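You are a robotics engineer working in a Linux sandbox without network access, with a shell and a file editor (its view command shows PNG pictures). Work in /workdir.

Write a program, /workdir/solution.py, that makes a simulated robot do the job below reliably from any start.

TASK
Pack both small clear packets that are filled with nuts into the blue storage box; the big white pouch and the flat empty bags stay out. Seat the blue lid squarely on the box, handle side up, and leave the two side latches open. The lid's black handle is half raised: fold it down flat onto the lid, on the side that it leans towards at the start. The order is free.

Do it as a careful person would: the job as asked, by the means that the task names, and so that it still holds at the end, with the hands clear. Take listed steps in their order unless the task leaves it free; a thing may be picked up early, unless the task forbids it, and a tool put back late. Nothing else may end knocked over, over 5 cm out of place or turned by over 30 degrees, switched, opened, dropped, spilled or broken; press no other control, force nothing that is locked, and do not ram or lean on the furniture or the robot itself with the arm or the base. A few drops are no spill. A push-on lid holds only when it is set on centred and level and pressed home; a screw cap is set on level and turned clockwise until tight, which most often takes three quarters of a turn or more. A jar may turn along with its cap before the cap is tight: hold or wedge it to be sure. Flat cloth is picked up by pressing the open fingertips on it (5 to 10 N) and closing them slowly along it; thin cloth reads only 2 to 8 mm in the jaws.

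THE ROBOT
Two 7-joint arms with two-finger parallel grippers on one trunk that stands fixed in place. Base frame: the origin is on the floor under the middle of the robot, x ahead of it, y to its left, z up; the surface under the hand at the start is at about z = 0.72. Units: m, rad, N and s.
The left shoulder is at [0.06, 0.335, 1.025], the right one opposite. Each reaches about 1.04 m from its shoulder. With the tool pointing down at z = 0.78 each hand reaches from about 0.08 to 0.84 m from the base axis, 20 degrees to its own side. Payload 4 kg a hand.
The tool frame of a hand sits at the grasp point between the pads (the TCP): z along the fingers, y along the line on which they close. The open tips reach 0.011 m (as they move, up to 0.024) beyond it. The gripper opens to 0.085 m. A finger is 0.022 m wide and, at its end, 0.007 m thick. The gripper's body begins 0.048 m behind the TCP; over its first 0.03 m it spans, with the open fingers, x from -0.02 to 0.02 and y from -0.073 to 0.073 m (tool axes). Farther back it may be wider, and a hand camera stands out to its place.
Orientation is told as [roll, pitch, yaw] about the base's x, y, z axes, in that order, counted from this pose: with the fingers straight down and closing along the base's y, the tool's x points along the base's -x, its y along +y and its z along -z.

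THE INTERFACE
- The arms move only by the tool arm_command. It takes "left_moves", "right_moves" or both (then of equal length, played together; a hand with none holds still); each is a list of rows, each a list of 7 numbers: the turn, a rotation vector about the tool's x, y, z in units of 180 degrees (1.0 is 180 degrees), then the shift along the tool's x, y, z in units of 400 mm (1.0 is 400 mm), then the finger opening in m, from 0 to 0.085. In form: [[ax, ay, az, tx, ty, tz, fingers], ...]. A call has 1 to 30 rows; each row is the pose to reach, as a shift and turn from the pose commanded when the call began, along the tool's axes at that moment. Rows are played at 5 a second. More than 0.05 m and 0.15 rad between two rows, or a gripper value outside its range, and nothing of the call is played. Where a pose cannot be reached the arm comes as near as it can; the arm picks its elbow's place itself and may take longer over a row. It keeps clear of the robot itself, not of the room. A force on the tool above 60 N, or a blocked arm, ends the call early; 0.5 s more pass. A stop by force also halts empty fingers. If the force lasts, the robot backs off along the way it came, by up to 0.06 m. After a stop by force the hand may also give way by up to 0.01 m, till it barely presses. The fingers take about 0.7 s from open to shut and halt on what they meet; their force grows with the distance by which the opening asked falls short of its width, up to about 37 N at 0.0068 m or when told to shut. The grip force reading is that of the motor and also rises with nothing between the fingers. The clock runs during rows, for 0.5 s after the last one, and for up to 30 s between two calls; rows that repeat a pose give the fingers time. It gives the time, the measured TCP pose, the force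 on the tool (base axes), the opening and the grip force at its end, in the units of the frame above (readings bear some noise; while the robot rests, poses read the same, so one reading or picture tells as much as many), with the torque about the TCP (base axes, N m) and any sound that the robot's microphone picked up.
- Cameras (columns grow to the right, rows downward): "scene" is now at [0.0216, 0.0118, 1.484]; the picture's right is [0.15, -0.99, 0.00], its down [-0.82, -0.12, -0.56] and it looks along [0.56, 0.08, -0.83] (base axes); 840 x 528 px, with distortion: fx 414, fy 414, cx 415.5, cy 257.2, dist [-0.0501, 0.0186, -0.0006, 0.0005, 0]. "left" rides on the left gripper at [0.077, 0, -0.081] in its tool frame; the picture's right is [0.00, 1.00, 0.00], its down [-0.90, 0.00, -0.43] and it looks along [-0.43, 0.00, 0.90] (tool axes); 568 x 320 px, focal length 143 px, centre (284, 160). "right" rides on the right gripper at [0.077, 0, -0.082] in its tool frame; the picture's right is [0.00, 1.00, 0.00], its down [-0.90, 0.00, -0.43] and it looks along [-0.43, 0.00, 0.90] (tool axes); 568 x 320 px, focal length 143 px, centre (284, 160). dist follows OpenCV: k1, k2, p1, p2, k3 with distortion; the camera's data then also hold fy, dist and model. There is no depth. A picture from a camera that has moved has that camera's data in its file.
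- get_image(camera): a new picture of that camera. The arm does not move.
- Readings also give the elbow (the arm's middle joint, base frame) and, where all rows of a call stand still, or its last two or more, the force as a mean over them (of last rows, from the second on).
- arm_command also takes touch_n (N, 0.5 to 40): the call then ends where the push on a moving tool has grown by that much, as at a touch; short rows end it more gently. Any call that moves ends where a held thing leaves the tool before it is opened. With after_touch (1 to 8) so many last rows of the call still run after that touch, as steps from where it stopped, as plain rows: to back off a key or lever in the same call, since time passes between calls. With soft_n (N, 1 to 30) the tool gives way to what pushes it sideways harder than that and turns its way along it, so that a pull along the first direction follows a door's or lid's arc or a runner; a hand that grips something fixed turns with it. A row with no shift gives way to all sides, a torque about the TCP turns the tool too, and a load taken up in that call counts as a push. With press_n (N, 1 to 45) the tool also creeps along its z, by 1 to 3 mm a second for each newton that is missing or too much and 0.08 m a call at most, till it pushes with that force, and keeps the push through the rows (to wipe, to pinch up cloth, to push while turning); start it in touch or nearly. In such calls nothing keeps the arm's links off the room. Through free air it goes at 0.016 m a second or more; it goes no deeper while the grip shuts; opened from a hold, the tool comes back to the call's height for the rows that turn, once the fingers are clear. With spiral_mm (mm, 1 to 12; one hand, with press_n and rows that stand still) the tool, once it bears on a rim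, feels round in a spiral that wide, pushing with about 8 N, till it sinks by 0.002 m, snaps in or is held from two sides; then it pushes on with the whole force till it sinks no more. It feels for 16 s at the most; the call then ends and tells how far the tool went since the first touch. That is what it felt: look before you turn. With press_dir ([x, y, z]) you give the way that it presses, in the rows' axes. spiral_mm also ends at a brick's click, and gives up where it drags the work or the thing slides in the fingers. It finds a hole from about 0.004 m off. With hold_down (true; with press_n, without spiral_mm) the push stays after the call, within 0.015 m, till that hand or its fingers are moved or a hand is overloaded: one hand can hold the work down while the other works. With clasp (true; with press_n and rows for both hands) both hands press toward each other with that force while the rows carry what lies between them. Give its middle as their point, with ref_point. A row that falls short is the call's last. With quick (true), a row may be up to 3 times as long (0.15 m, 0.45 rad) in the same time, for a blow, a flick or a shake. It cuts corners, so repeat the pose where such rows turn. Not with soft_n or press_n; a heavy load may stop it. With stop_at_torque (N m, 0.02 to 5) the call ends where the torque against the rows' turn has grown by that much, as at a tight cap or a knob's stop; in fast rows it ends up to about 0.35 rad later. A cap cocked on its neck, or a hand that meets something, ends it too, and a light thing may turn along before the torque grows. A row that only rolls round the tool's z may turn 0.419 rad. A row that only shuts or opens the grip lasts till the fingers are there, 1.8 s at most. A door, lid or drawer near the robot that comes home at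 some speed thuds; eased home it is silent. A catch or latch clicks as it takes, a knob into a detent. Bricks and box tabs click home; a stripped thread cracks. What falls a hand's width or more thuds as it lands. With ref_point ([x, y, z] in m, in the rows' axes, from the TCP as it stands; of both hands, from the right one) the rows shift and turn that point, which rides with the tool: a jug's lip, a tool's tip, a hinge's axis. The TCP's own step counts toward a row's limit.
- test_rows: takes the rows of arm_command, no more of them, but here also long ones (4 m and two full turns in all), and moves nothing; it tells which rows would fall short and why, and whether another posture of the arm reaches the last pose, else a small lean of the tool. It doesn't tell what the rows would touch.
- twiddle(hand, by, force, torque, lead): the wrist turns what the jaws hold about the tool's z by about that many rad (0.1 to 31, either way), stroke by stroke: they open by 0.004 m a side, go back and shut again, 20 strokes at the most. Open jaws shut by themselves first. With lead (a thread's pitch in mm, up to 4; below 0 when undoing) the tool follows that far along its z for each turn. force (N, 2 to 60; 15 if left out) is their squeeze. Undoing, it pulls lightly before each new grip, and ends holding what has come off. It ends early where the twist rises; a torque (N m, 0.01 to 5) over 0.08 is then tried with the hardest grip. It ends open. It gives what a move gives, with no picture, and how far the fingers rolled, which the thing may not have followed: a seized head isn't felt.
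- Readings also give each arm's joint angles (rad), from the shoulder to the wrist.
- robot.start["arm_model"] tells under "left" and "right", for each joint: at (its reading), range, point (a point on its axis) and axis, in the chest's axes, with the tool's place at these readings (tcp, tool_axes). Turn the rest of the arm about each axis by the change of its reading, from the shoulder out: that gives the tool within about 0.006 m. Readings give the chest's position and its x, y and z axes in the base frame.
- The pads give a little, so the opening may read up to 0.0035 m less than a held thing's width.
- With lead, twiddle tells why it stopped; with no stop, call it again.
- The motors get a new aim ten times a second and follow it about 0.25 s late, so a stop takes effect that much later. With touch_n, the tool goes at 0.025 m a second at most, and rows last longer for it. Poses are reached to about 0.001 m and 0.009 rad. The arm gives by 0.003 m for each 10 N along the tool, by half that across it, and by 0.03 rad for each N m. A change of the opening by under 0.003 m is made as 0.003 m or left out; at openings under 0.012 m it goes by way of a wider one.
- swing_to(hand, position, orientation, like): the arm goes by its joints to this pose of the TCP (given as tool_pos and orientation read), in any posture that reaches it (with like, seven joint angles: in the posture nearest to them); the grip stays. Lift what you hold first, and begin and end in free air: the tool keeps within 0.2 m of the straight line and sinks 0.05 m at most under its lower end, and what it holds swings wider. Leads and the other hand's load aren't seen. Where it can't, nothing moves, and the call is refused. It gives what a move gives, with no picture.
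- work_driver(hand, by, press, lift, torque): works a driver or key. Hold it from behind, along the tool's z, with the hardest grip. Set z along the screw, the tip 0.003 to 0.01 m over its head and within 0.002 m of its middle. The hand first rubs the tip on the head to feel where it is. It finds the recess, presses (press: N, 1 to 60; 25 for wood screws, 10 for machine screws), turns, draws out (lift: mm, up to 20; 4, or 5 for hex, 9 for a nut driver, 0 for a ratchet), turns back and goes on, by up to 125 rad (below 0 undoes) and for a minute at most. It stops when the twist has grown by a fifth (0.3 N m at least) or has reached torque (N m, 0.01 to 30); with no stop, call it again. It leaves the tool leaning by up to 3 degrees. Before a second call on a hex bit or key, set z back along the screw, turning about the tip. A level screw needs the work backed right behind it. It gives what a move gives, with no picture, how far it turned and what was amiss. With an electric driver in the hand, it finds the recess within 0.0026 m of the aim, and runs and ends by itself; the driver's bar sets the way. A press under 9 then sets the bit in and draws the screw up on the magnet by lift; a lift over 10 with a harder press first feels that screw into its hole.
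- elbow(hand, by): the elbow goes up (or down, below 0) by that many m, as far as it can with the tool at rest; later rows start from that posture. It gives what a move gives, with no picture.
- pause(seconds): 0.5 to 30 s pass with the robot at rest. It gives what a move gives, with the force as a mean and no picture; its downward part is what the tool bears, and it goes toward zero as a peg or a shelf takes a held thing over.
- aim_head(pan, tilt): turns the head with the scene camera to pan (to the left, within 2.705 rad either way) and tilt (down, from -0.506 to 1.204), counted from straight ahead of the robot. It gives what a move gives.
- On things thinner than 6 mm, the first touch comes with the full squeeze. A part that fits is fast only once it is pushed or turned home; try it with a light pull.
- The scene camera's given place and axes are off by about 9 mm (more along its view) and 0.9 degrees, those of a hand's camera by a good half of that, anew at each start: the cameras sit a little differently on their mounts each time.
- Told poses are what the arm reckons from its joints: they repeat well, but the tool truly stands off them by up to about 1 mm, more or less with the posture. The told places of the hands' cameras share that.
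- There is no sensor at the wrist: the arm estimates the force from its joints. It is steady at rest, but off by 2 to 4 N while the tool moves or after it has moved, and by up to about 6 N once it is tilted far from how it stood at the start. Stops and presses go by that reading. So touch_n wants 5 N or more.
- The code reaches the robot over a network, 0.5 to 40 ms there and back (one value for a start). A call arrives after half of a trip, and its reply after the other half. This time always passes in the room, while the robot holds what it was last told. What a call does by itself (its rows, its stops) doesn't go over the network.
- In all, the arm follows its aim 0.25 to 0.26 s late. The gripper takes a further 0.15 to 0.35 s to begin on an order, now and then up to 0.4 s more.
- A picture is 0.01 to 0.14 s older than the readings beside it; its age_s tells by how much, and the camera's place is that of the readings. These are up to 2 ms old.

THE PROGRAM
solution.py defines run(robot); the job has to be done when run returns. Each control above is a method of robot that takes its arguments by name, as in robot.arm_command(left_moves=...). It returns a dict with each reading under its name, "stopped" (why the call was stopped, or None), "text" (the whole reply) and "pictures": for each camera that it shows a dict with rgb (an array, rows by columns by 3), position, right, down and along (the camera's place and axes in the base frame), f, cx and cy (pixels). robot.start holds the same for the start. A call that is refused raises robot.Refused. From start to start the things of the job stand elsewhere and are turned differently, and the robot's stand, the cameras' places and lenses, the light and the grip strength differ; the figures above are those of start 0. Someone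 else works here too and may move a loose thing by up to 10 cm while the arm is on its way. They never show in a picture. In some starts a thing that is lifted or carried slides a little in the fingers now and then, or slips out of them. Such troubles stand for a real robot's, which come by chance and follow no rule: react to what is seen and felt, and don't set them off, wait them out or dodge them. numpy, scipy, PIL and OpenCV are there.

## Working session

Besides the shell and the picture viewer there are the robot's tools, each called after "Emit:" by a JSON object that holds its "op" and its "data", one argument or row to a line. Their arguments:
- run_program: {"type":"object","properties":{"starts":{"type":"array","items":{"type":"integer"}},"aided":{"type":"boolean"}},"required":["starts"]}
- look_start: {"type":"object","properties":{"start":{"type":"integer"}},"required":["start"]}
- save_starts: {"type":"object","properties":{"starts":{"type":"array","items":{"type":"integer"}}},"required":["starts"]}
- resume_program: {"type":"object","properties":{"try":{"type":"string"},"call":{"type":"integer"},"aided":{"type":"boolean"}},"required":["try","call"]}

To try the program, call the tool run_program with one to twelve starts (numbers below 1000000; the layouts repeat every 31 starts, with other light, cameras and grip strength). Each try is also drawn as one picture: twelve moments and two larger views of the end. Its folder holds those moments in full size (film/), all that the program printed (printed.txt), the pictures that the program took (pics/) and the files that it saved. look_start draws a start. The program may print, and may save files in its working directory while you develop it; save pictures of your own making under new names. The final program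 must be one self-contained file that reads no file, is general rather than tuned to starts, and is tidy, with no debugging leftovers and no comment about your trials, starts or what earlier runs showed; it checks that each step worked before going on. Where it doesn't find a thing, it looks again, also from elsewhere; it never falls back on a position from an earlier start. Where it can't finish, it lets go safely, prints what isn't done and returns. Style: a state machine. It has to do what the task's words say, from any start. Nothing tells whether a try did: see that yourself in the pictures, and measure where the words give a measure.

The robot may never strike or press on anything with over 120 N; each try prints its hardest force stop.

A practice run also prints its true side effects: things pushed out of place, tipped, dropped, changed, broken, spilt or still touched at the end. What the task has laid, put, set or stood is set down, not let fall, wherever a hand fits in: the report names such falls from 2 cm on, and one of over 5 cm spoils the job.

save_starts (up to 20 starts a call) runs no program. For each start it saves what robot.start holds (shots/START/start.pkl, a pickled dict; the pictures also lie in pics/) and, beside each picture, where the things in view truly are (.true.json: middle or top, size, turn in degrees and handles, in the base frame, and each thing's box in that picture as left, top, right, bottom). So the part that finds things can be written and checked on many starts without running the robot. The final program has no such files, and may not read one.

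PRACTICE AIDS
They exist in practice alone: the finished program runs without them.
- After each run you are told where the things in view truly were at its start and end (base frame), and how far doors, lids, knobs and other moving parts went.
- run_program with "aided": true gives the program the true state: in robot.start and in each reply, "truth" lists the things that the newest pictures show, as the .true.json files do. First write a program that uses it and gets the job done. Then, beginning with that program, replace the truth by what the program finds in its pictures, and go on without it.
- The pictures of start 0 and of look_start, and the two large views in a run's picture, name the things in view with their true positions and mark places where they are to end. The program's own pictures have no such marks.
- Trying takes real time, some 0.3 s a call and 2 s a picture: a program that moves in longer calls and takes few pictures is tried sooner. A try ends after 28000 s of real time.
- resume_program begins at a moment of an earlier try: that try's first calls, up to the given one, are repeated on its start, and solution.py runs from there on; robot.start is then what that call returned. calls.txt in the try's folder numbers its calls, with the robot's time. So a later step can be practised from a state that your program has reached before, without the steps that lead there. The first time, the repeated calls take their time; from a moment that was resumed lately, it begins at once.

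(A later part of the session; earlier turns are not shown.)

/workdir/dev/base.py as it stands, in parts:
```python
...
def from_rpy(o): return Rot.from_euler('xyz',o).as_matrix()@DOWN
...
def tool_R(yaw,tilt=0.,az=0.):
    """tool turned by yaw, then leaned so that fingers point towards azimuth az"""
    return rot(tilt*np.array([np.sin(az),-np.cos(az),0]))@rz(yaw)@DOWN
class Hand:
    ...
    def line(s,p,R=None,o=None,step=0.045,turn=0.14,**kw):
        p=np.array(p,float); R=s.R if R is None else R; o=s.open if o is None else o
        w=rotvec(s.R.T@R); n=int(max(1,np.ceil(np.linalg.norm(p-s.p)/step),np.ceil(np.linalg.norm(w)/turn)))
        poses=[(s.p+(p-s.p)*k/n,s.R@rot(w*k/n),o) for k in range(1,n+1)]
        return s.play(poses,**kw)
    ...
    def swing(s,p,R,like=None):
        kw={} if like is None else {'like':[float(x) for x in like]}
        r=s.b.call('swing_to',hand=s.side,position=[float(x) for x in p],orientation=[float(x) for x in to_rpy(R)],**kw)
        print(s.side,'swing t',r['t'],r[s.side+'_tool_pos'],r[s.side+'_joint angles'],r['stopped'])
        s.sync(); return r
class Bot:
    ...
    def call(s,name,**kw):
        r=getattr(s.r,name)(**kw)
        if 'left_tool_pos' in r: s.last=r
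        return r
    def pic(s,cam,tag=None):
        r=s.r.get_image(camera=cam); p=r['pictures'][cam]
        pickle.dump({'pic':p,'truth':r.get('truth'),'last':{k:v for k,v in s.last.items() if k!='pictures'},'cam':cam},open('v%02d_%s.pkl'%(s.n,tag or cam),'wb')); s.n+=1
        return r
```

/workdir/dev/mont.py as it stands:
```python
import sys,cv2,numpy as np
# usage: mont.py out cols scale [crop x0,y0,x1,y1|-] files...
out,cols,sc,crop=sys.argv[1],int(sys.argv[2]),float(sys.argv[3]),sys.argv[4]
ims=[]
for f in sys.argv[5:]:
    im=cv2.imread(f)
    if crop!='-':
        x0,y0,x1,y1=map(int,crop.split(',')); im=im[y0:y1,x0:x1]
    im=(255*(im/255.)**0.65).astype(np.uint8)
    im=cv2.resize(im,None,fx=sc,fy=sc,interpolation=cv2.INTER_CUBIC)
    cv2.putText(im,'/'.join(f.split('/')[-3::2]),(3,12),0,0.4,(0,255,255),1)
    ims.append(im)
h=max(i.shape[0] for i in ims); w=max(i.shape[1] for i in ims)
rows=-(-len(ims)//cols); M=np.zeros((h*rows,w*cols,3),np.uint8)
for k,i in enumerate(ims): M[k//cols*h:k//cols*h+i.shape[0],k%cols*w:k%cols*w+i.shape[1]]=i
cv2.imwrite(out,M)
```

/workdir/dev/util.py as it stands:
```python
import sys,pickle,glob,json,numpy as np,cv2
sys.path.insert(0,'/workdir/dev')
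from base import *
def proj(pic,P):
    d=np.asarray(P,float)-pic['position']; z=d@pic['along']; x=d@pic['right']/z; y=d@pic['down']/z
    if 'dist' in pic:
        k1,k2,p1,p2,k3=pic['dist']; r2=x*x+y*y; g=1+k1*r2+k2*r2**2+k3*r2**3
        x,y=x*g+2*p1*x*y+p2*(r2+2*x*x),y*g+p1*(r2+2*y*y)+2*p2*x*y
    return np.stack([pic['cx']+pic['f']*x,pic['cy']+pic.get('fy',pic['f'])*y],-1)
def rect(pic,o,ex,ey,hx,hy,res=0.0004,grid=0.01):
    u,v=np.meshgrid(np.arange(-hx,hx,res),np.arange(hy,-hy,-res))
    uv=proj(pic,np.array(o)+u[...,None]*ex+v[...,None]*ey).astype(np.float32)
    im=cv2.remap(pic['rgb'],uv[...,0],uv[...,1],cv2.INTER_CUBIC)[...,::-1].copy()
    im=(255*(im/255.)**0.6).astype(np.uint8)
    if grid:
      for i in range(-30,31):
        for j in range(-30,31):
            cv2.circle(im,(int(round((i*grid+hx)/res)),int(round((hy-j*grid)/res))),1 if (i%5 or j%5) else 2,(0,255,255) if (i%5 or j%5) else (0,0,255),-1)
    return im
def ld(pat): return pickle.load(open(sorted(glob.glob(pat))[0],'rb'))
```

```bash
cd /workdir; sed -e 's/ q \[[^]]*\]//; s/stopped in row.*/STOP/' runs/004_start24/printed.txt | grep -v "storage box \[" | cut -c1-150 | sed -n 8,75p; ls runs/004_start24/pics | grep png | tr '\n' ' '
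```

```text
right swing t 9.6 [0.6977, -0.224, 0.9593] [0.298, 0.569, 0.356, 1.552, -0.695, 0.641, 1.948] None
right t 11.4 p [ 0.6928 -0.2266  0.8183] err 0.0002 0.0041 F [-0.8, -0.7, 0.2] w 0.0352 0.1 None
right t 12.5 p [ 0.718  -0.2136  0.7724] err 0.0008 0.0041 F [-1.2, 0.5, -0.3] w 0.0352 0.0 None
right t 13.9 p [ 0.718  -0.2136  0.7724] err 0.0008 0.0062 F [-1.1, 0.5, -0.2] w 0.0092 33.6 None
    T storage box lid [0.7, -0.21, 0.731] -97.0 0 [0.72, 0.742]   
    T storage box handle [0.716, -0.212, 0.759]    54.8 [0.7, -0.21, 0.737] [[0.721, -0.213, 0.767]]
right t 15.0 p [ 0.7183 -0.2139  0.8027] err 0.0008 0.0043 F [-0.4, 0.5, 1.2] w 0.0092 33.9 None
    T storage box lid [0.7, -0.211, 0.761] -97.0 1 [0.749, 0.773]   
    T storage box handle [0.716, -0.213, 0.79]    55.1 [0.7, -0.211, 0.767] [[0.721, -0.213, 0.797]]
[0.3, -0.7, 1.0]
right t 18.1 p [ 0.7182 -0.2151  0.9425] err 0.0008 0.0041 F [-1.7, -0.5, -0.1] w 0.0092 33.8 None
    T storage box lid [0.7, -0.212, 0.901] -97.0 1 [0.889, 0.913]   
    T storage box handle [0.716, -0.214, 0.93]    53.9 [0.7, -0.212, 0.907] [[0.722, -0.214, 0.937]]
right t 20.4 p [0.7686 0.1384 0.9268] err 0.0011 0.0095 F [-0.7, -0.1, -1.4] w 0.0092 34.1 None
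    T storage box lid [0.751, 0.14, 0.885] -90.0 2 [0.871, 0.899]   
    T storage box handle [0.766, 0.14, 0.914]    52.7 [0.75, 0.14, 0.891] [[0.772, 0.14, 0.921]]
left t 22.5 p [0.5502 0.3997 0.9198] err 0.0004 0.0044 F [-0.3, 3.0, -1.1] w 0.0853 0.0 None
== offset (0, 0)
right t 23.4 p [0.7675 0.1389 0.9076] err 0.0024 0.0087 F [-1.1, -0.9, -1.7] w 0.0092 33.9 None
right t 25.8 p [0.7687 0.1399 0.8846] err 0.0185 0.0103 F [-1.3, -0.7, 1.3] w 0.0092 33.9 STOP
    T storage box lid [0.75, 0.141, 0.843] -90.0 0 [0.833, 0.853]   
    T storage box handle [0.766, 0.141, 0.871]    54.4 [0.75, 0.141, 0.849] [[0.772, 0.141, 0.879]]
right t 27.3 p [0.7683 0.1398 0.9061] err 0.0016 0.0090 F [-0.4, -0.3, -2.2] w 0.0092 33.4 None
== offset (0.002, 0)
right t 28.2 p [0.771  0.1384 0.9066] err 0.0008 0.0095 F [-0.4, -0.2, -0.9] w 0.0092 33.9 None
right t 30.6 p [0.7709 0.139  0.8846] err 0.0185 0.0049 F [-0.4, -0.1, -0.9] w 0.0092 33.9 STOP
    T storage box lid [0.752, 0.14, 0.843] -89.0 0 [0.833, 0.854]   
    T storage box handle [0.768, 0.14, 0.871]    52.9 [0.752, 0.14, 0.85] [[0.774, 0.141, 0.879]]
right t 31.5 p [0.7707 0.1381 0.9033] err 0.0016 0.0050 F [-0.8, -0.3, 0.2] w 0.0092 33.6 None
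== offset (0.004, 0)
right t 33.0 p [0.7735 0.1378 0.9056] err 0.0012 0.0096 F [-1.0, -1.9, 1.0] w 0.0092 33.5 None
right t 35.0 p [0.7734 0.1373 0.8858] err 0.0197 0.0097 F [-0.8, -0.2, -1.2] w 0.0092 33.8 STOP
    T storage box lid [0.754, 0.138, 0.845] -90.0 0 [0.834, 0.856]   
    T storage box handle [0.771, 0.138, 0.873]    52.8 [0.754, 0.138, 0.851] [[0.777, 0.139, 0.88]]
right t 36.5 p [0.7722 0.1387 0.9074] err 0.0024 0.0040 F [-0.6, -0.6, -1.2] w 0.0092 33.9 None
== offset (0.006, 0)
right t 37.4 p [0.7749 0.1398 0.9088] err 0.0029 0.0043 F [-0.7, -0.8, -1.0] w 0.0092 33.7 None
right t 39.7 p [0.7752 0.1396 0.8874] err 0.0213 0.0043 F [0.2, -1.4, 1.1] w 0.0092 33.6 STOP
    T storage box lid [0.756, 0.141, 0.846] -89.0 2 [0.832, 0.86]   
    T storage box handle [0.773, 0.141, 0.874]    54.3 [0.756, 0.141, 0.853] [[0.778, 0.141, 0.882]]
right t 40.6 p [0.7748 0.1396 0.9074] err 0.0004 0.0020 F [-1.0, 0.9, 0.6] w 0.0092 34.1 None
== offset (0, 0.003)
right t 41.5 p [0.7686 0.142  0.9054] err 0.0010 0.0076 F [-1.5, 0.1, -0.3] w 0.0092 33.9 None
right t 43.5 p [0.7693 0.1426 0.8901] err 0.0240 0.0059 F [0.4, -1.0, 0.8] w 0.0092 34.2 STOP
    T storage box lid [0.749, 0.143, 0.85] -89.0 1 [0.836, 0.864]   
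    T storage box handle [0.766, 0.144, 0.877]    49.6 [0.749, 0.143, 0.856] [[0.773, 0.144, 0.885]]
right t 44.3 p [0.7684 0.1409 0.9098] err 0.0019 0.0020 F [-1.4, -0.4, -3.0] w 0.0092 34.1 None
== offset (0, 0.005)
right t 45.0 p [0.7692 0.1431 0.9065] err 0.0009 0.0047 F [-0.5, -0.2, -1.0] w 0.0092 33.7 None
right t 46.8 p [0.7688 0.1439 0.8903] err 0.0242 0.0051 F [-1.3, -1.3, 0.8] w 0.0092 34.1 STOP
    T storage box lid [0.749, 0.145, 0.85] -89.0 1 [0.838, 0.862]   
    T storage box handle [0.766, 0.145, 0.877]    49.9 [0.749, 0.145, 0.856] [[0.772, 0.145, 0.885]]
right t 47.8 p [0.7694 0.1427 0.9089] err 0.0019 0.0020 F [-0.1, 0.1, -1.8] w 0.0092 33.8 None
== offset (0, 0)
right t 48.7 p [0.7689 0.1384 0.9055] err 0.0009 0.0052 F [-1.9, 1.1, -1.3] w 0.0092 33.9 None
right t 51.0 p [0.7694 0.1371 0.8823] err 0.0163 0.0064 F [-0.5, -1.1, -1.6] w 0.0092 33.6 STOP
    T storage box lid [0.748, 0.138, 0.843] -90.0 0 [0.833, 0.854]   
    T storage box handle [0.766, 0.138, 0.87]    47.8 [0.748, 0.138, 0.849] [[0.773, 0.139, 0.877]]
right t 52.5 p [0.7694 0.138  0.9044] err 0.0023 0.0000 F [-1.7, -0.4, -1.1] w 0.0092 33.8 None
right t 55.0 p [0.7696 0.1394 0.8814] err 0.0153 0.0038 F [-0.1, 0.0, -0.8] w 0.0092 34.3 STOP
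right t 57.0 p [0.7693 0.1392 0.8805] err 0.0010 0.0020 F [0.4, -0.3, -0.8] w 0.03 0.1 None
right t 58.1 p [0.747  0.1245 0.9226] err 0.0016 0.0028 F [0.2, 0.1, 0.5] w 0.03 0.1 None
    T storage box lid [0.747, 0.14, 0.843] -89.0 0 [0.833, 0.853]   
    T storage box handle [0.766, 0.14, 0.869]    46.8 [0.747, 0.14, 0.849] [[0.772, 0.141, 0.876]]
000_left.png 000_right.png 000_scene.png 005_scene.png 009_right.png 011_right.png 013_scene.png 015_scene.png 016_right.png 019_scene.png 021_scene.png 023_left.png 024_right.png 028_scene.png 029_left.png 030_right.png 034_scene.png 035_left.png 039_scene.png 040_left.png 044_scene.png 045_left.png 049_scene.png 050_left.png 054_scene.png 055_left.png 059_scene.png 060_left.png 061_right.png 067_scene.png 068_right.png 069_left.png 
```

View /workdir/runs/004_start24/film.png

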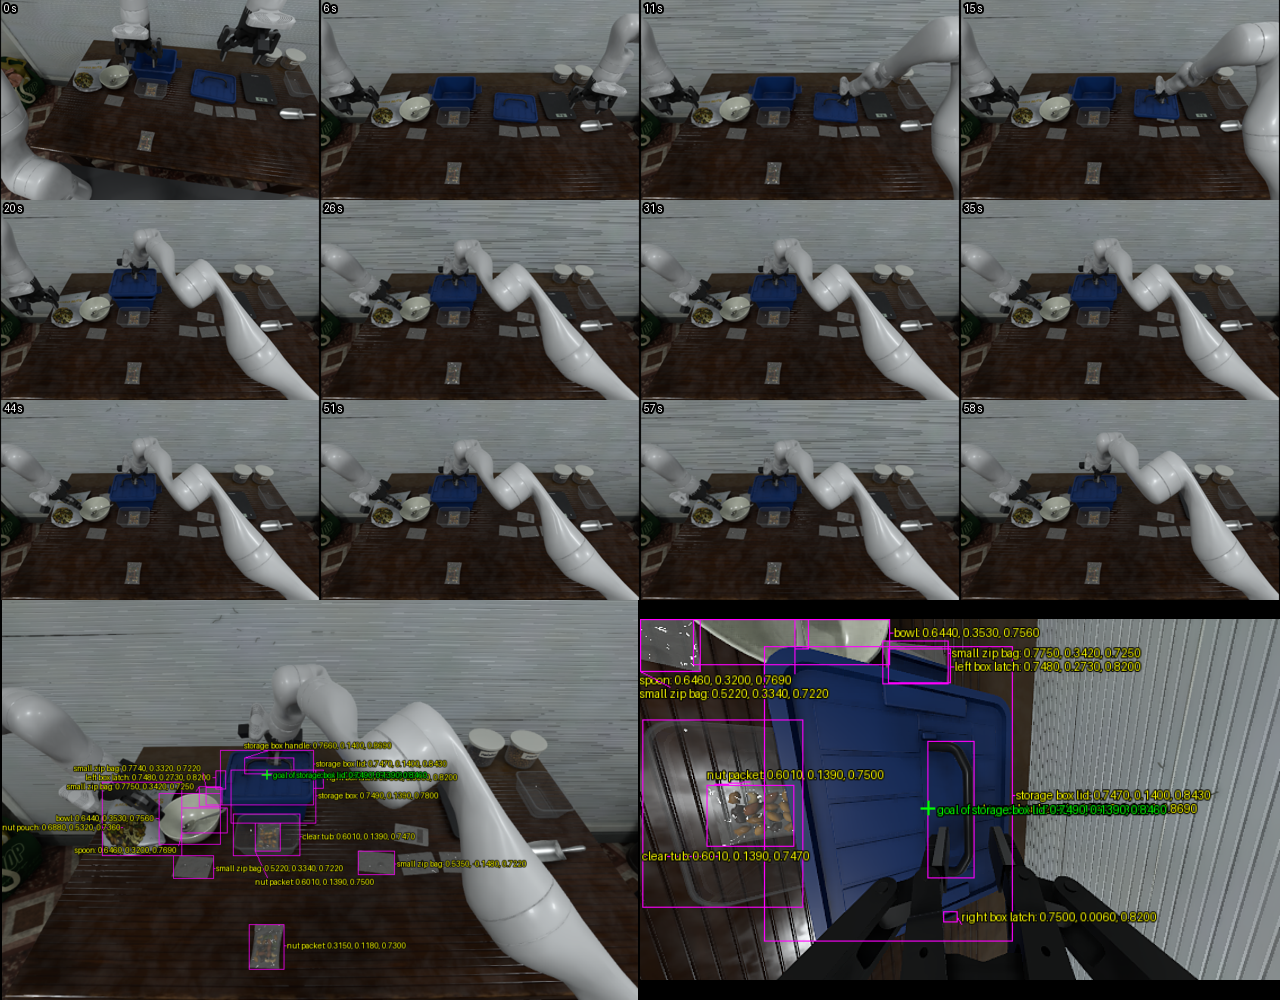

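```bash
cd /workdir; P=runs/004_start24/pics; python3 dev/mont.py pics/a.png 3 1 - $P/009_right.png $P/016_right.png $P/024_right.png $P/023_left.png $P/029_left.png $P/055_left.png;  python3 dev/mont.py pics/b.png 3 3 270,150,460,290 $P/005_scene.png $P/028_scene.png $P/054_scene.png; python3 -c "
import cv2,numpy as np
a=cv2.imread('pics/a.png');b=cv2.imread('pics/b.png');cv2.imwrite('pics/a.png',np.vstack([a,b[:,:a.shape[1]]]))"
```

```text
(no output)
```

View /workdir/pics/a.png

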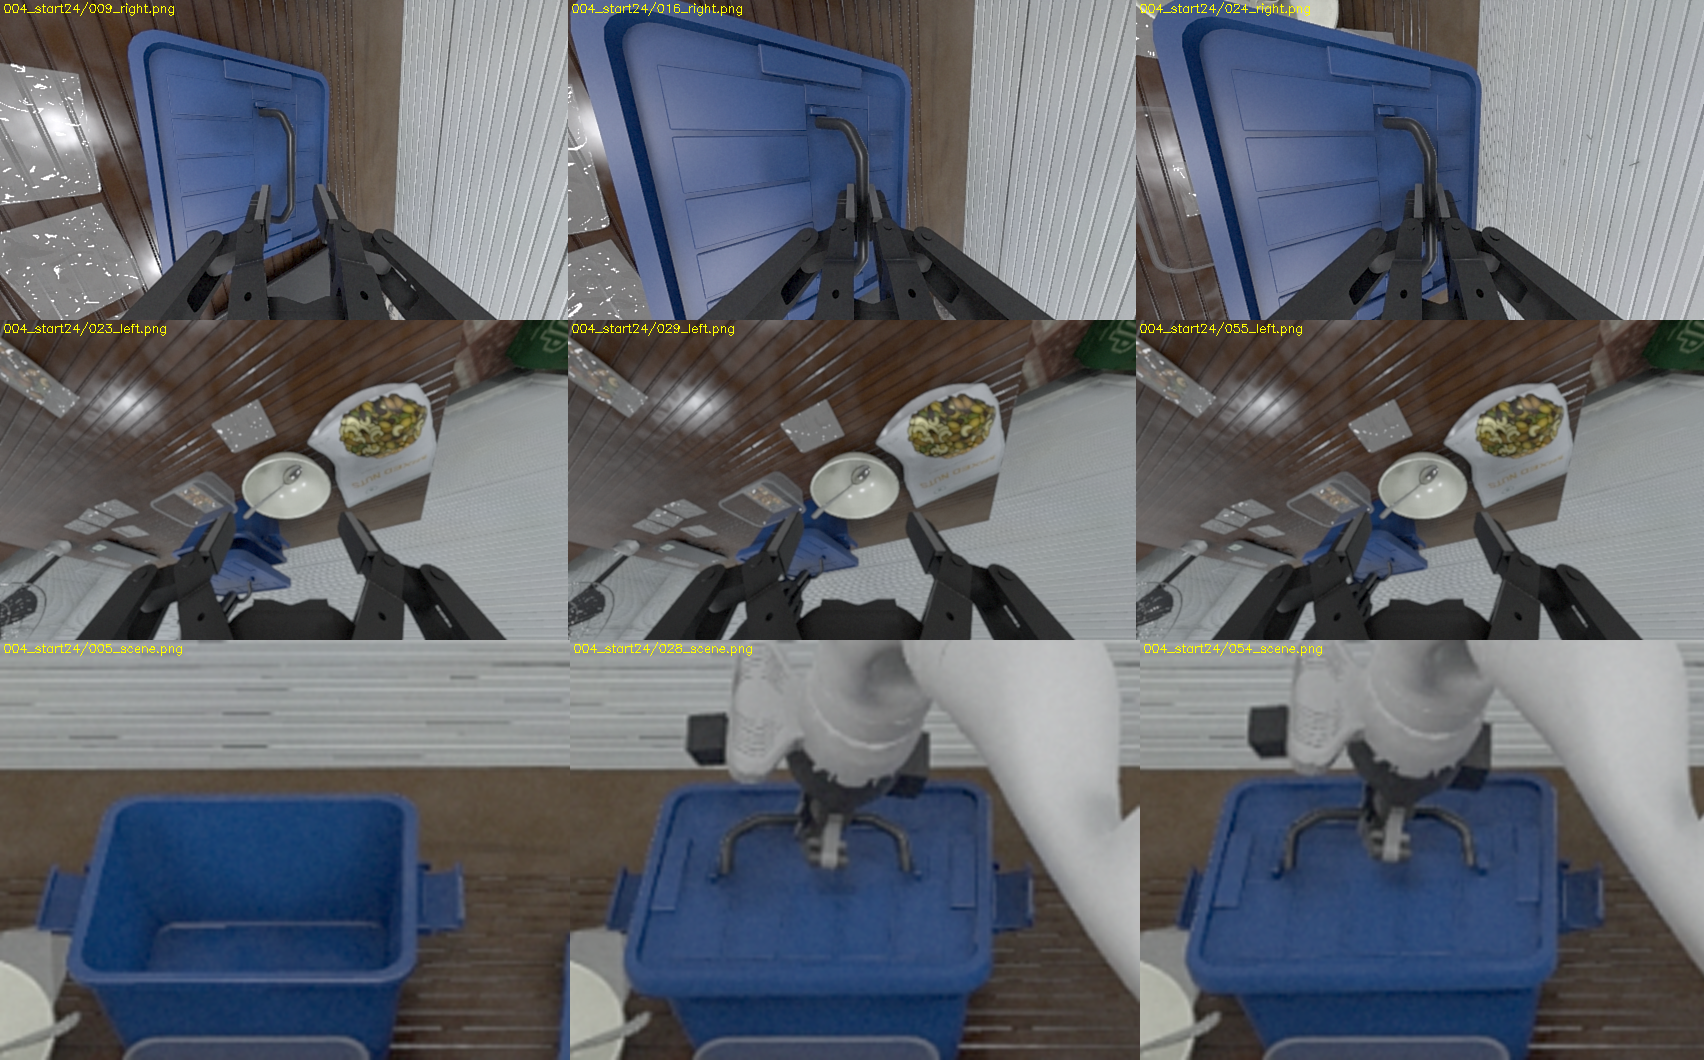

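```bash
cd /workdir; cat > dev/ex3.py <<'E'
def show(b,names=('storage box','nut packet','clear tub'),cam='scene'):
    r=b.pic(cam); T=[]
    for t in r['truth']['things'] if isinstance(r['truth'],dict) else r['truth']:
        if t['name'] in names:
            T.append(t); print('    T',t['name'],t['centre'],t.get('yaw',''),t.get('tilt',''),t.get('foot_top_z',''))
    return T
def run(robot):
    b=Bot(robot); L,R=b.L,b.Rr
    b.call('aim_head',pan=0.0,tilt=0.85)
    R.line([0.45,-0.2,0.93],tool_R(0))
    L.swing([0.45,0.0,0.98],tool_R(np.pi/2,1.15,-np.pi/2)); b.pic('left')
    R.line(R.p,None,0.06); b.pic('left')
    R.line(R.p,tool_R(-np.pi/2),0.085); b.pic('left')
    R.line(R.p,None,0.06); b.pic('left')
    R.line(R.p,None,0.03); b.pic('left')
    R.line(R.p,None,0.0); b.pic('left')
    R.line([0.45,-0.45,1.0],tool_R(-0.3))
    L.swing([0.55,0.139,0.95],tool_R(0))
    L.line([0.601,0.139,0.85]); b.pic('left')
    L.line([0.601,0.139,0.756]); b.pic('left')
    for o in [0.07,0.066,0.063,0.06,0.057,0.054,0.05]:
        L.line(L.p,None,o)
    b.pic('left')
    L.line(L.p+[0,0,0.03],step=0.01); show(b)
    L.line(L.p+[0,0,0.12]); show(b); b.pic('left')
    L.line([0.751,0.139,0.9],tool_R(0,0.15,0)); b.pic('left')
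    L.line([0.765,0.139,0.77],tool_R(0,0.05,0),touch_n=6); b.pic('left')
    L.line([0.765,0.139,0.73],step=0.005,touch_n=6); show(b,cam='left')
    L.line(L.p,None,0.075); L.line(L.p+[0,0,0.17]); show(b,cam='left')
    L.line([0.315,0.118,0.9],tool_R(0),0.085)
    L.line([0.315,0.118,0.76]); b.pic('left')
    L.line([0.315,0.118,0.72],step=0.005,touch_n=6)
    L.line(L.p+[0,0,0.009]); L.line(L.p,None,0.0); show(b,cam='left')
    L.line(L.p+[0,0,0.03],step=0.01); show(b,cam='left')
    L.line(L.p-[0,0,0.03],step=0.01); L.line(L.p,None,0.085); L.line(L.p+[0,0,0.1]); show(b,cam='left')
E
cat dev/base.py dev/ex3.py > solution.py
```

```text
(no output)
```

Emit:
{"op": "run_program", "data": {
  "starts": [24],
  "aided": true
}}

```text
start 24: the program ran to its end; ended at 64 s after 55 calls; force stops 0; side effects: none; picture: runs/005_start24/film.png
truly, at the start (base frame, m): nut packet middle [0.601, 0.139, 0.75], turned -90.0 degrees; storage box middle [0.751, 0.139, 0.78], turned -90.0 degrees; nut packet middle [0.315, 0.118, 0.73], turned -92.0 degrees; storage box lid middle [0.7, -0.21, 0.731], turned -97.0 degrees; storage box handle middle [0.716, -0.212, 0.759], turned to 54.8 degrees (shut 0.0, open 180.0); clear tub middle [0.601, 0.139, 0.747], turned -90.0 degrees; small zip bag middle [0.522, 0.334, 0.722]; right box latch middle [0.751, 0.005, 0.82], turned to 80.0 degrees (shut 0.0, open 80.0); left box latch middle [0.751, 0.272, 0.82], turned to 80.0 degrees (shut 0.0, open 80.0); small zip bag middle [0.535, -0.148, 0.722]; spoon middle [0.646, 0.32, 0.769], turned 94.0 degrees
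truly, at the end (base frame, m): nut packet middle [0.602, 0.14, 0.736]; storage box middle [0.752, 0.139, 0.78], turned -90.0 degrees; nut packet middle [0.314, 0.117, 0.734]; storage box lid middle [0.7, -0.21, 0.731], turned -97.0 degrees; storage box handle middle [0.716, -0.212, 0.759], turned to 54.8 degrees (shut 0.0, open 180.0); small zip bag middle [0.532, -0.368, 0.722]; clear tub middle [0.599, 0.139, 0.747], turned -90.0 degrees; kitchen scale tare button middle [0.624, -0.515, 0.739], slid to -0.0 (shut 0.0, open 0.002); small zip bag middle [0.522, 0.334, 0.722]; flour scoop middle [0.55, -0.63, 0.736], turned -86.0 degrees; small zip bag middle [0.53, -0.258, 0.722]; small zip bag middle [0.535, -0.148, 0.722]; kitchen scale middle [0.71, -0.46, 0.729], turned -90.0 degrees; spoon middle [0.646, 0.32, 0.769], turned 94.0 degrees; bowl middle [0.644, 0.353, 0.756], turned -90.0 degrees
truly, parts that move: storage box handle turns from 0 (shut) to 180 (open) degrees: 54.8 at the start, 54.8 to 54.8 on the way, 54.8 at the end; right box latch turns from 0 (shut) to 80 (open) degrees: 80 at the start, 80 to 80 on the way, 80 at the end; left box latch turns from 0 (shut) to 80 (open) degrees: 80 at the start, 80 to 80 on the way, 80 at the end; kitchen scale tare button slides from 0 (shut) to 2 (open) mm: -0 at the start, -0 to -0 on the way, -0 at the end
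0755 0.2 q [0.171, 1.368, -0.538, 0.459, 0.557, 1.328, 2.735] None
left t 46.6 p [0.7636 0.1395 0.894 ] err 0.0219 0.0014 F [1.7, 1.8, -2.0] w 0.0755 0.1 q [0.264, 1.319, -0.52, 0.038, 0.531, 1.737, 2.866] None
    T nut packet [0.602, 0.14, 0.736]   
    T storage box [0.752, 0.139, 0.78] -90.0 0 [0.72, 0.84]
    T nut packet [0.315, 0.118, 0.73] -92.0 0 [0.72, 0.74]
    T clear tub [0.599, 0.139, 0.747] -90.0 0 [0.72, 0.775]
left t 50.8 p [0.3156 0.1161 0.8988] err 0.0023 0.0090 F [-1.5, 1.3, -1.6] w 0.0853 0.1 q [0.141, 0.354, -0.707, 2.07, 0.321, 0.826, 2.098] None
left t 52.1 p [0.3158 0.1163 0.7586] err 0.0023 0.0076 F [-0.5, 0.8, 0.4] w 0.0853 0.1 q [0.414, 0.66, -0.386, 2.22, 0.682, 0.384, 1.765] None
left t 54.2 p [0.3159 0.1168 0.731 ] err 0.0111 0.0074 F [-0.9, 3.4, -1.3] w 0.0853 0.1 q [0.487, 0.723, -0.284, 2.232, 0.754, 0.283, 1.7] stopped in row 8 (left hand): the force on the tool changed by as much as was asked; the commanded pose now lies on the row's line, as far along as the tool got
left t 55.7 p [0.3158 0.1167 0.7399] err 0.0002 0.0030 F [1.1, -0.7, 0.5] w 0.0853 0.1 q [0.464, 0.702, -0.318, 2.231, 0.737, 0.316, 1.714] None
left t 58.0 p [0.3159 0.1144 0.7442] err 0.0048 0.0066 F [-2.7, 1.3, 7.6] w 0.0045 32.3 q [0.454, 0.691, -0.335, 2.229, 0.73, 0.323, 1.723] None
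    T nut packet [0.602, 0.14, 0.736]   
    T storage box [0.752, 0.139, 0.78] -90.0 0 [0.72, 0.84]
    T nut packet [0.314, 0.115, 0.733]   
    T clear tub [0.599, 0.139, 0.747] -90.0 0 [0.72, 0.775]
left t 59.4 p [0.3153 0.1164 0.7695] err 0.0009 0.0047 F [-0.1, 0.7, -2.7] w 0.0045 31.8 q [0.384, 0.634, -0.428, 2.22, 0.672, 0.414, 1.775] None
    T nut packet [0.602, 0.14, 0.736]   
    T storage box [0.752, 0.139, 0.78] -90.0 0 [0.72, 0.84]
    T nut packet [0.313, 0.117, 0.758]   
    T clear tub [0.599, 0.139, 0.747] -90.0 0 [0.72, 0.775]
left t 60.7 p [0.3152 0.1168 0.7442] err 0.0043 0.0044 F [-3.5, 1.5, 10.6] w 0.0045 32.0 q [0.447, 0.691, -0.34, 2.232, 0.74, 0.326, 1.716] None
left t 62.8 p [0.3149 0.1167 0.7445] err 0.0046 0.0062 F [-2.3, 0.9, -3.3] w 0.0853 0.1 q [0.452, 0.689, -0.335, 2.234, 0.742, 0.325, 1.71] None
left t 63.9 p [0.3146 0.1166 0.8402] err 0.0013 0.0079 F [-1.4, 2.5, -1.6] w 0.0853 0.1 q [0.209, 0.482, -0.651, 2.159, 0.501, 0.644, 1.927] None
    T nut packet [0.602, 0.14, 0.736]   
    T storage box [0.752, 0.139, 0.78] -90.0 0 [0.72, 0.84]
    T nut packet [0.314, 0.117, 0.734]   
    T clear tub [0.599, 0.139, 0.747] -90.0 0 [0.72, 0.775]
```

```bash
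cd /workdir; sed -e 's/ q \[[^]]*\]//; s/stopped in row.*/STOP/' runs/005_start24/printed.txt | grep -v "storage box \[" | cut -c1-130 | sed -n 9,36p; P=runs/005_start24/pics; ls $P | grep png | tr '\n' ' '; python3 dev/mont.py pics/a.png 3 1 - $(ls $P/*_left.png | sed -n '8,13p;15,17p')
```

```text
left swing t 21.5 [0.5502, 0.1392, 0.9499] [0.003, 0.684, -0.668, 1.342, 0.422, 1.257, 2.452] None
left t 22.6 p [0.6018 0.1388 0.8503] err 0.0009 0.0020 F [-0.5, 0.4, 0.0] w 0.0853 0.1 None
left t 23.7 p [0.6015 0.1391 0.7568] err 0.0009 0.0028 F [0.7, -1.0, -0.7] w 0.0853 0.0 None
left t 24.9 p [0.6005 0.1392 0.7566] err 0.0008 0.0028 F [0.9, 0.5, 1.8] w 0.0705 0.0 None
left t 26.0 p [0.6003 0.1392 0.7566] err 0.0009 0.0045 F [-1.0, 1.9, -1.4] w 0.0665 0.1 None
left t 27.2 p [0.6006 0.1394 0.7566] err 0.0008 0.0064 F [0.0, 1.3, -2.6] w 0.0633 0.0 None
left t 28.4 p [0.601  0.1392 0.7566] err 0.0006 0.0045 F [-0.1, 1.5, -0.6] w 0.0605 0.1 None
left t 29.6 p [0.6012 0.1393 0.7565] err 0.0006 0.0064 F [0.0, 1.0, -0.3] w 0.0573 0.1 None
left t 30.8 p [0.6007 0.1393 0.7566] err 0.0007 0.0057 F [0.2, 0.8, -0.4] w 0.0525 0.9 None
left t 31.9 p [0.6009 0.1393 0.7565] err 0.0006 0.0064 F [2.1, 1.5, -0.7] w 0.0495 0.5 None
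left t 33.2 p [0.6011 0.1398 0.7868] err 0.0011 0.0057 F [-2.9, 0.8, -0.8] w 0.0495 0.1 None
    T nut packet [0.602, 0.14, 0.736]   
    T nut packet [0.315, 0.118, 0.73] -92.0 0 [0.72, 0.74]
    T clear tub [0.599, 0.139, 0.747] -90.0 0 [0.72, 0.775]
left t 34.4 p [0.6007 0.1393 0.9063] err 0.0005 0.0045 F [0.4, 2.0, -3.5] w 0.0495 0.0 None
    T nut packet [0.602, 0.14, 0.736]   
    T nut packet [0.315, 0.118, 0.73] -92.0 0 [0.72, 0.74]
    T clear tub [0.599, 0.139, 0.747] -90.0 0 [0.72, 0.775]
left t 35.7 p [0.7508 0.1389 0.9005] err 0.0005 0.0036 F [-0.4, 2.2, -0.8] w 0.0495 0.0 None
left t 41.5 p [0.7644 0.1398 0.7698] err 0.0010 0.0029 F [-0.4, 2.9, -1.5] w 0.0495 0.0 None
left t 43.7 p [0.7654 0.1395 0.7458] err 0.0158 0.0032 F [-0.2, 1.7, -1.4] w 0.0495 0.0 STOP
    T nut packet [0.602, 0.14, 0.736]   
    T nut packet [0.315, 0.118, 0.73] -92.0 0 [0.72, 0.74]
    T clear tub [0.599, 0.139, 0.747] -90.0 0 [0.72, 0.775]
left t 45.0 p [0.7645 0.1393 0.7457] err 0.0009 0.0014 F [1.4, 1.9, -1.6] w 0.0755 0.2 None
left t 46.6 p [0.7636 0.1395 0.894 ] err 0.0219 0.0014 F [1.7, 1.8, -2.0] w 0.0755 0.1 None
    T nut packet [0.602, 0.14, 0.736]   
    T nut packet [0.315, 0.118, 0.73] -92.0 0 [0.72, 0.74]
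000_left.png 000_right.png 000_scene.png 005_left.png 007_left.png 009_left.png 012_left.png 014_left.png 016_left.png 022_left.png 024_left.png 033_left.png 035_scene.png 037_scene.png 038_left.png 040_left.png 043_left.png 045_left.png 049_left.png 053_left.png 058_left.png 060_left.png 065_left.png 
```

View /workdir/pics/a.png

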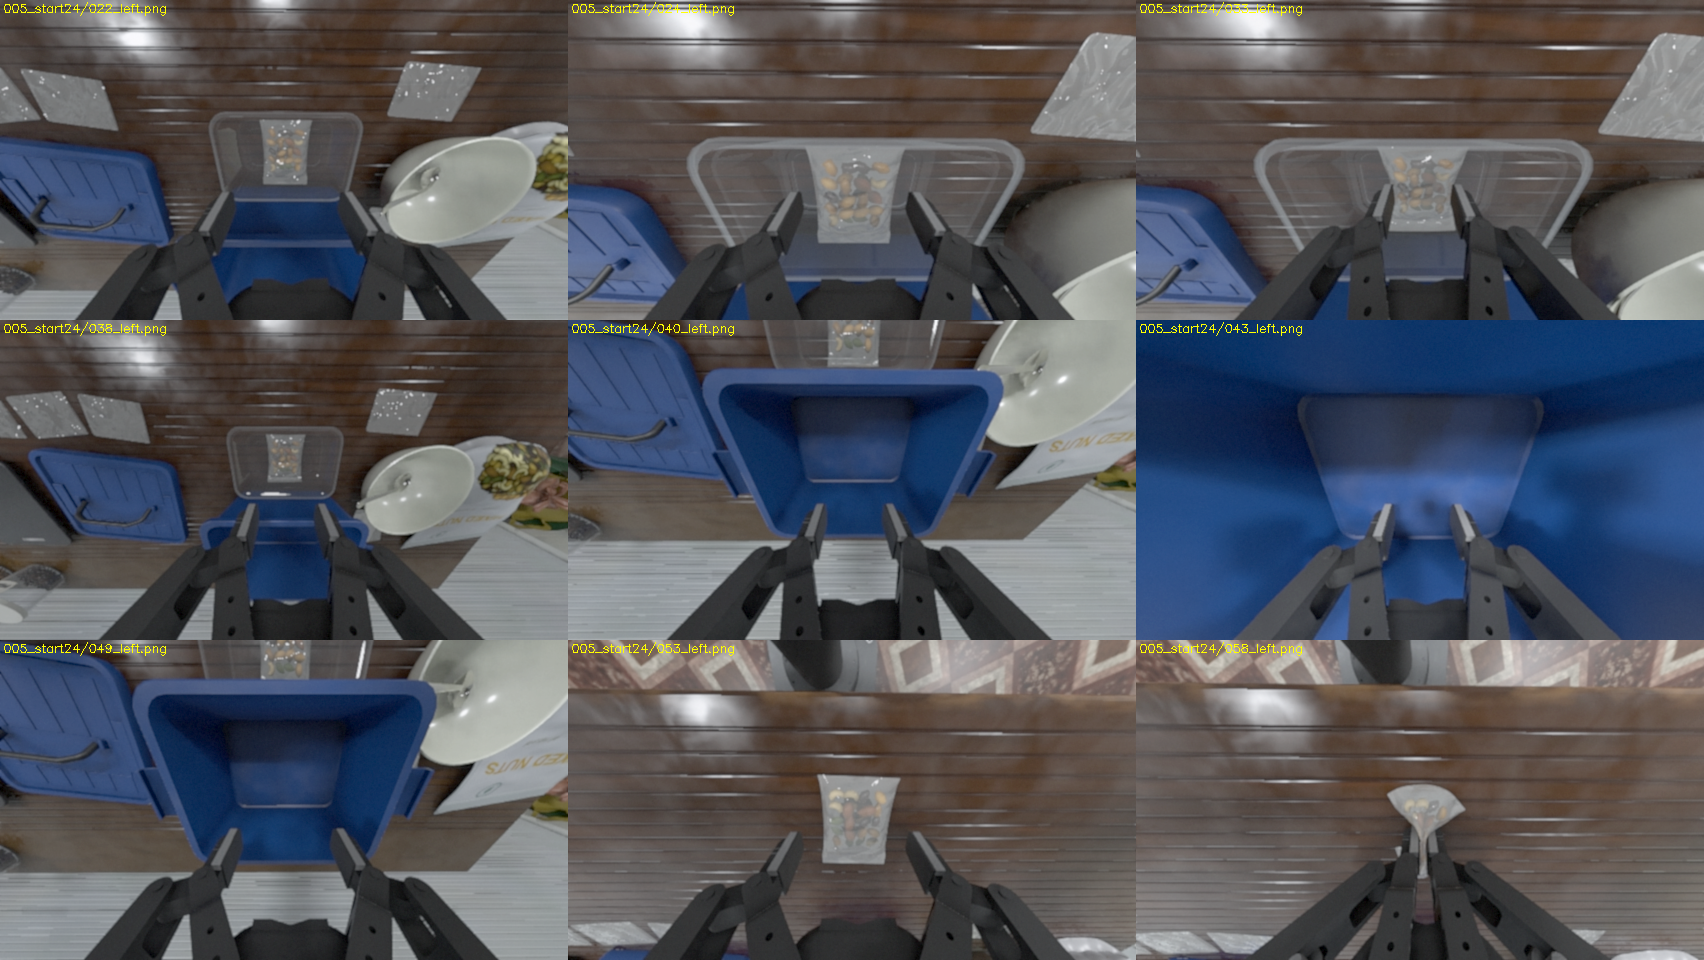

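```bash
cd /workdir; python3 - <<'E'
import sys; sys.path.insert(0,'/workdir/dev')
from util import *
D='runs/005_start24/'
ims=[]
for k,ax in [(1,0),(2,1),(3,1),(5,1)]:
    v=ld(D+'v%02d*'%k); l=v['last']; p=np.array(l['right_tool_pos']); R=from_rpy(l['right_orientation'])
    ims.append(rect(v['pic'],p-0.08*R[:,2],R[:,ax],-R[:,2],0.12,0.12,0.0006))
a=np.hstack(ims)
b=np.hstack([cv2.resize(cv2.imread(D+'pics/%s_left.png'%n)[90:290,150:416],(533,400),interpolation=cv2.INTER_CUBIC) for n in ['058','060','065']])
cv2.imwrite('pics/a.png',np.vstack([a[:,:1599],b]))
E
grep -h -o '"name": "nut packet"[^}]*}' -r runs/005_start24 | head -3; python3 -c "
import pickle,glob
for f in sorted(glob.glob('/workdir/runs/005_start24/v*'))[-3:]:
    t=pickle.load(open(f,'rb'))['truth']; print([x for x in (t['things'] if isinstance(t,dict) else t) if x['name']=='nut packet'][1])"
```

```text
{'name': 'nut packet', 'centre': [0.314, 0.115, 0.733], 'corners': [[0.349, 0.138, 0.723], [0.275, 0.134, 0.729], [0.276, 0.09, 0.73], [0.35, 0.097, 0.731]], 'top_z': 0.751}
{'name': 'nut packet', 'centre': [0.313, 0.117, 0.758], 'corners': [[0.348, 0.139, 0.747], [0.276, 0.136, 0.754], [0.275, 0.093, 0.755], [0.35, 0.099, 0.755]], 'top_z': 0.776}
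{'name': 'nut packet', 'centre': [0.314, 0.117, 0.734], 'corners': [[0.356, 0.141, 0.727], [0.282, 0.154, 0.732], [0.27, 0.092, 0.731], [0.344, 0.082, 0.727]], 'top_z': 0.75}
```

View /workdir/pics/a.png

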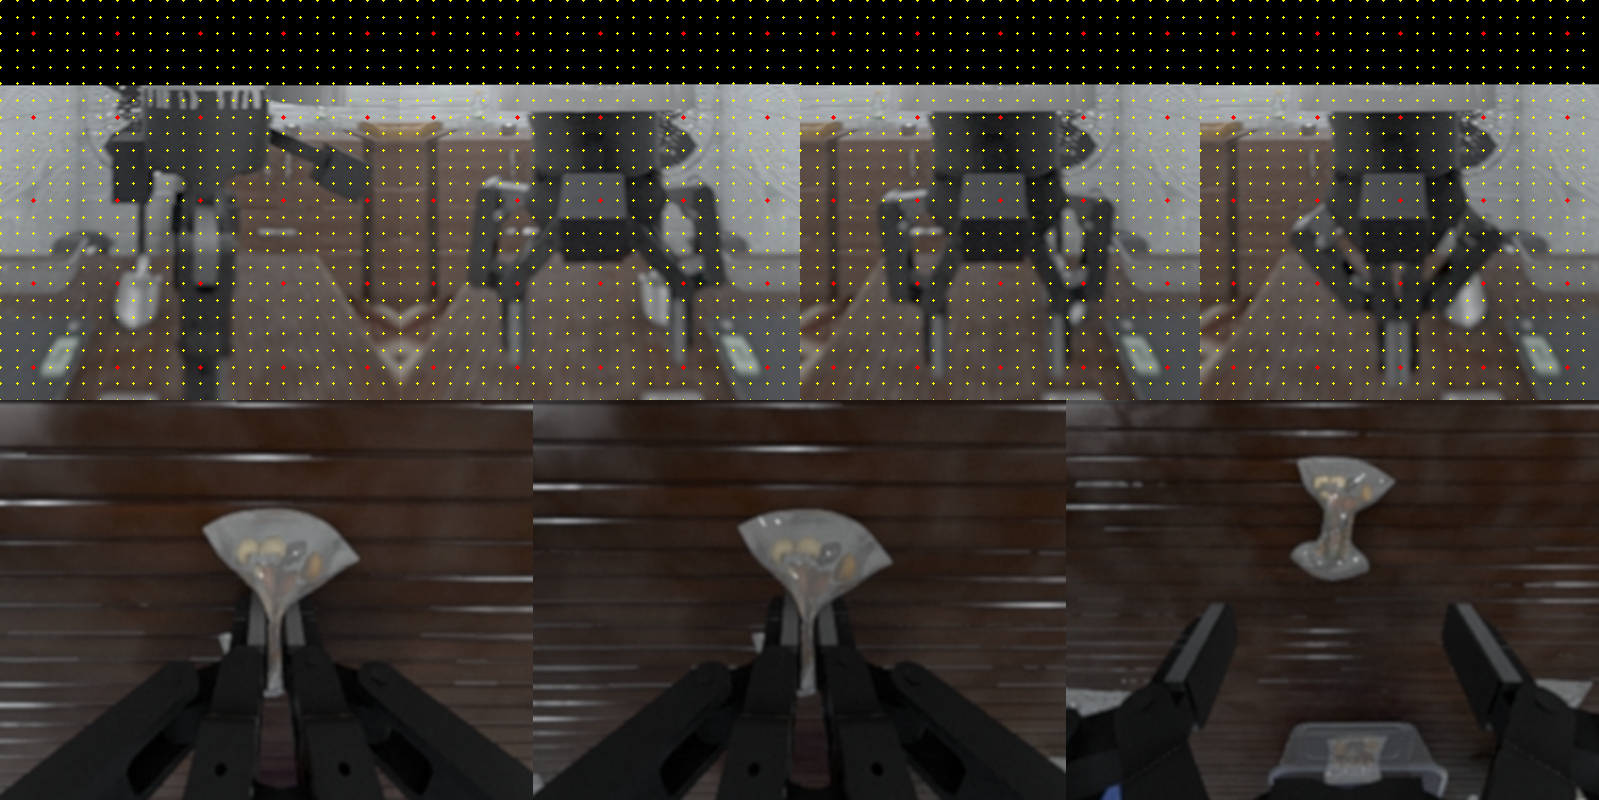

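```bash
cd /workdir; ls . dev runs; cat > dev/ex4.py <<'E'
def show(b,names=('nut packet','clear tub'),cam='left'):
    r=b.pic(cam); T=[]
    for t in r['truth']['things'] if isinstance(r['truth'],dict) else r['truth']:
        if t['name'] in names:
            T.append(t); print('    T',t['name'],t['centre'],t.get('top_z',''),t.get('corners',''))
    return T
def run(robot):
    b=Bot(robot); L,R=b.L,b.Rr
    b.call('aim_head',pan=0.0,tilt=0.85)
    R.line([0.45,-0.45,1.0],tool_R(-0.3))
    L.line([0.315,0.118,0.85],tool_R(0),0.085)
    L.line([0.315,0.118,0.744])
    for o in [0.05,0.04,0.032,0.025,0.018,0.012]:
        print('== ',o)
        L.line(L.p,None,o); L.line(L.p+[0,0,0.018]); show(b,('nut packet',)); L.line(L.p-[0,0,0.018])
        if o==0.025:
            L.line(L.p,None,0.085); L.line(L.p+[0,0,0.06]); show(b,()); L.line(L.p-[0,0,0.06])
    L.line(L.p,None,0.085); L.line(L.p+[0,0,0.12]); show(b,())
    print('== tub')
    L.line([0.601,0.139,0.86]); L.line([0.601,0.139,0.78]); L.line([0.601,0.139,0.72],step=0.005,touch_n=6); show(b)
    L.line(L.p+[0,0,0.012]); L.line(L.p,None,0.02); show(b)
    L.line(L.p+[0,0,0.06]); show(b)
    L.line(L.p+[0,0,0.08])
    L.line([0.765,0.139,0.89],tool_R(0,0.2,0)); show(b)
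    L.line([0.765,0.139,0.80],tool_R(0,0.05,0))
    L.line([0.765,0.139,0.75],step=0.005,touch_n=6); show(b)
    L.line(L.p,None,0.07); L.line(L.p+[0,0,0.15],tool_R(0,0.2,0)); show(b)
E
cat dev/base.py dev/ex4.py > solution.py
```

```text
.:
dev
pics
runs
shots
solution.py
start0
summ.py

dev:
base.py
ex1.py
ex2.py
ex3.py
mont.py
util.py

runs:
003_start0
004_start24
005_start24
```

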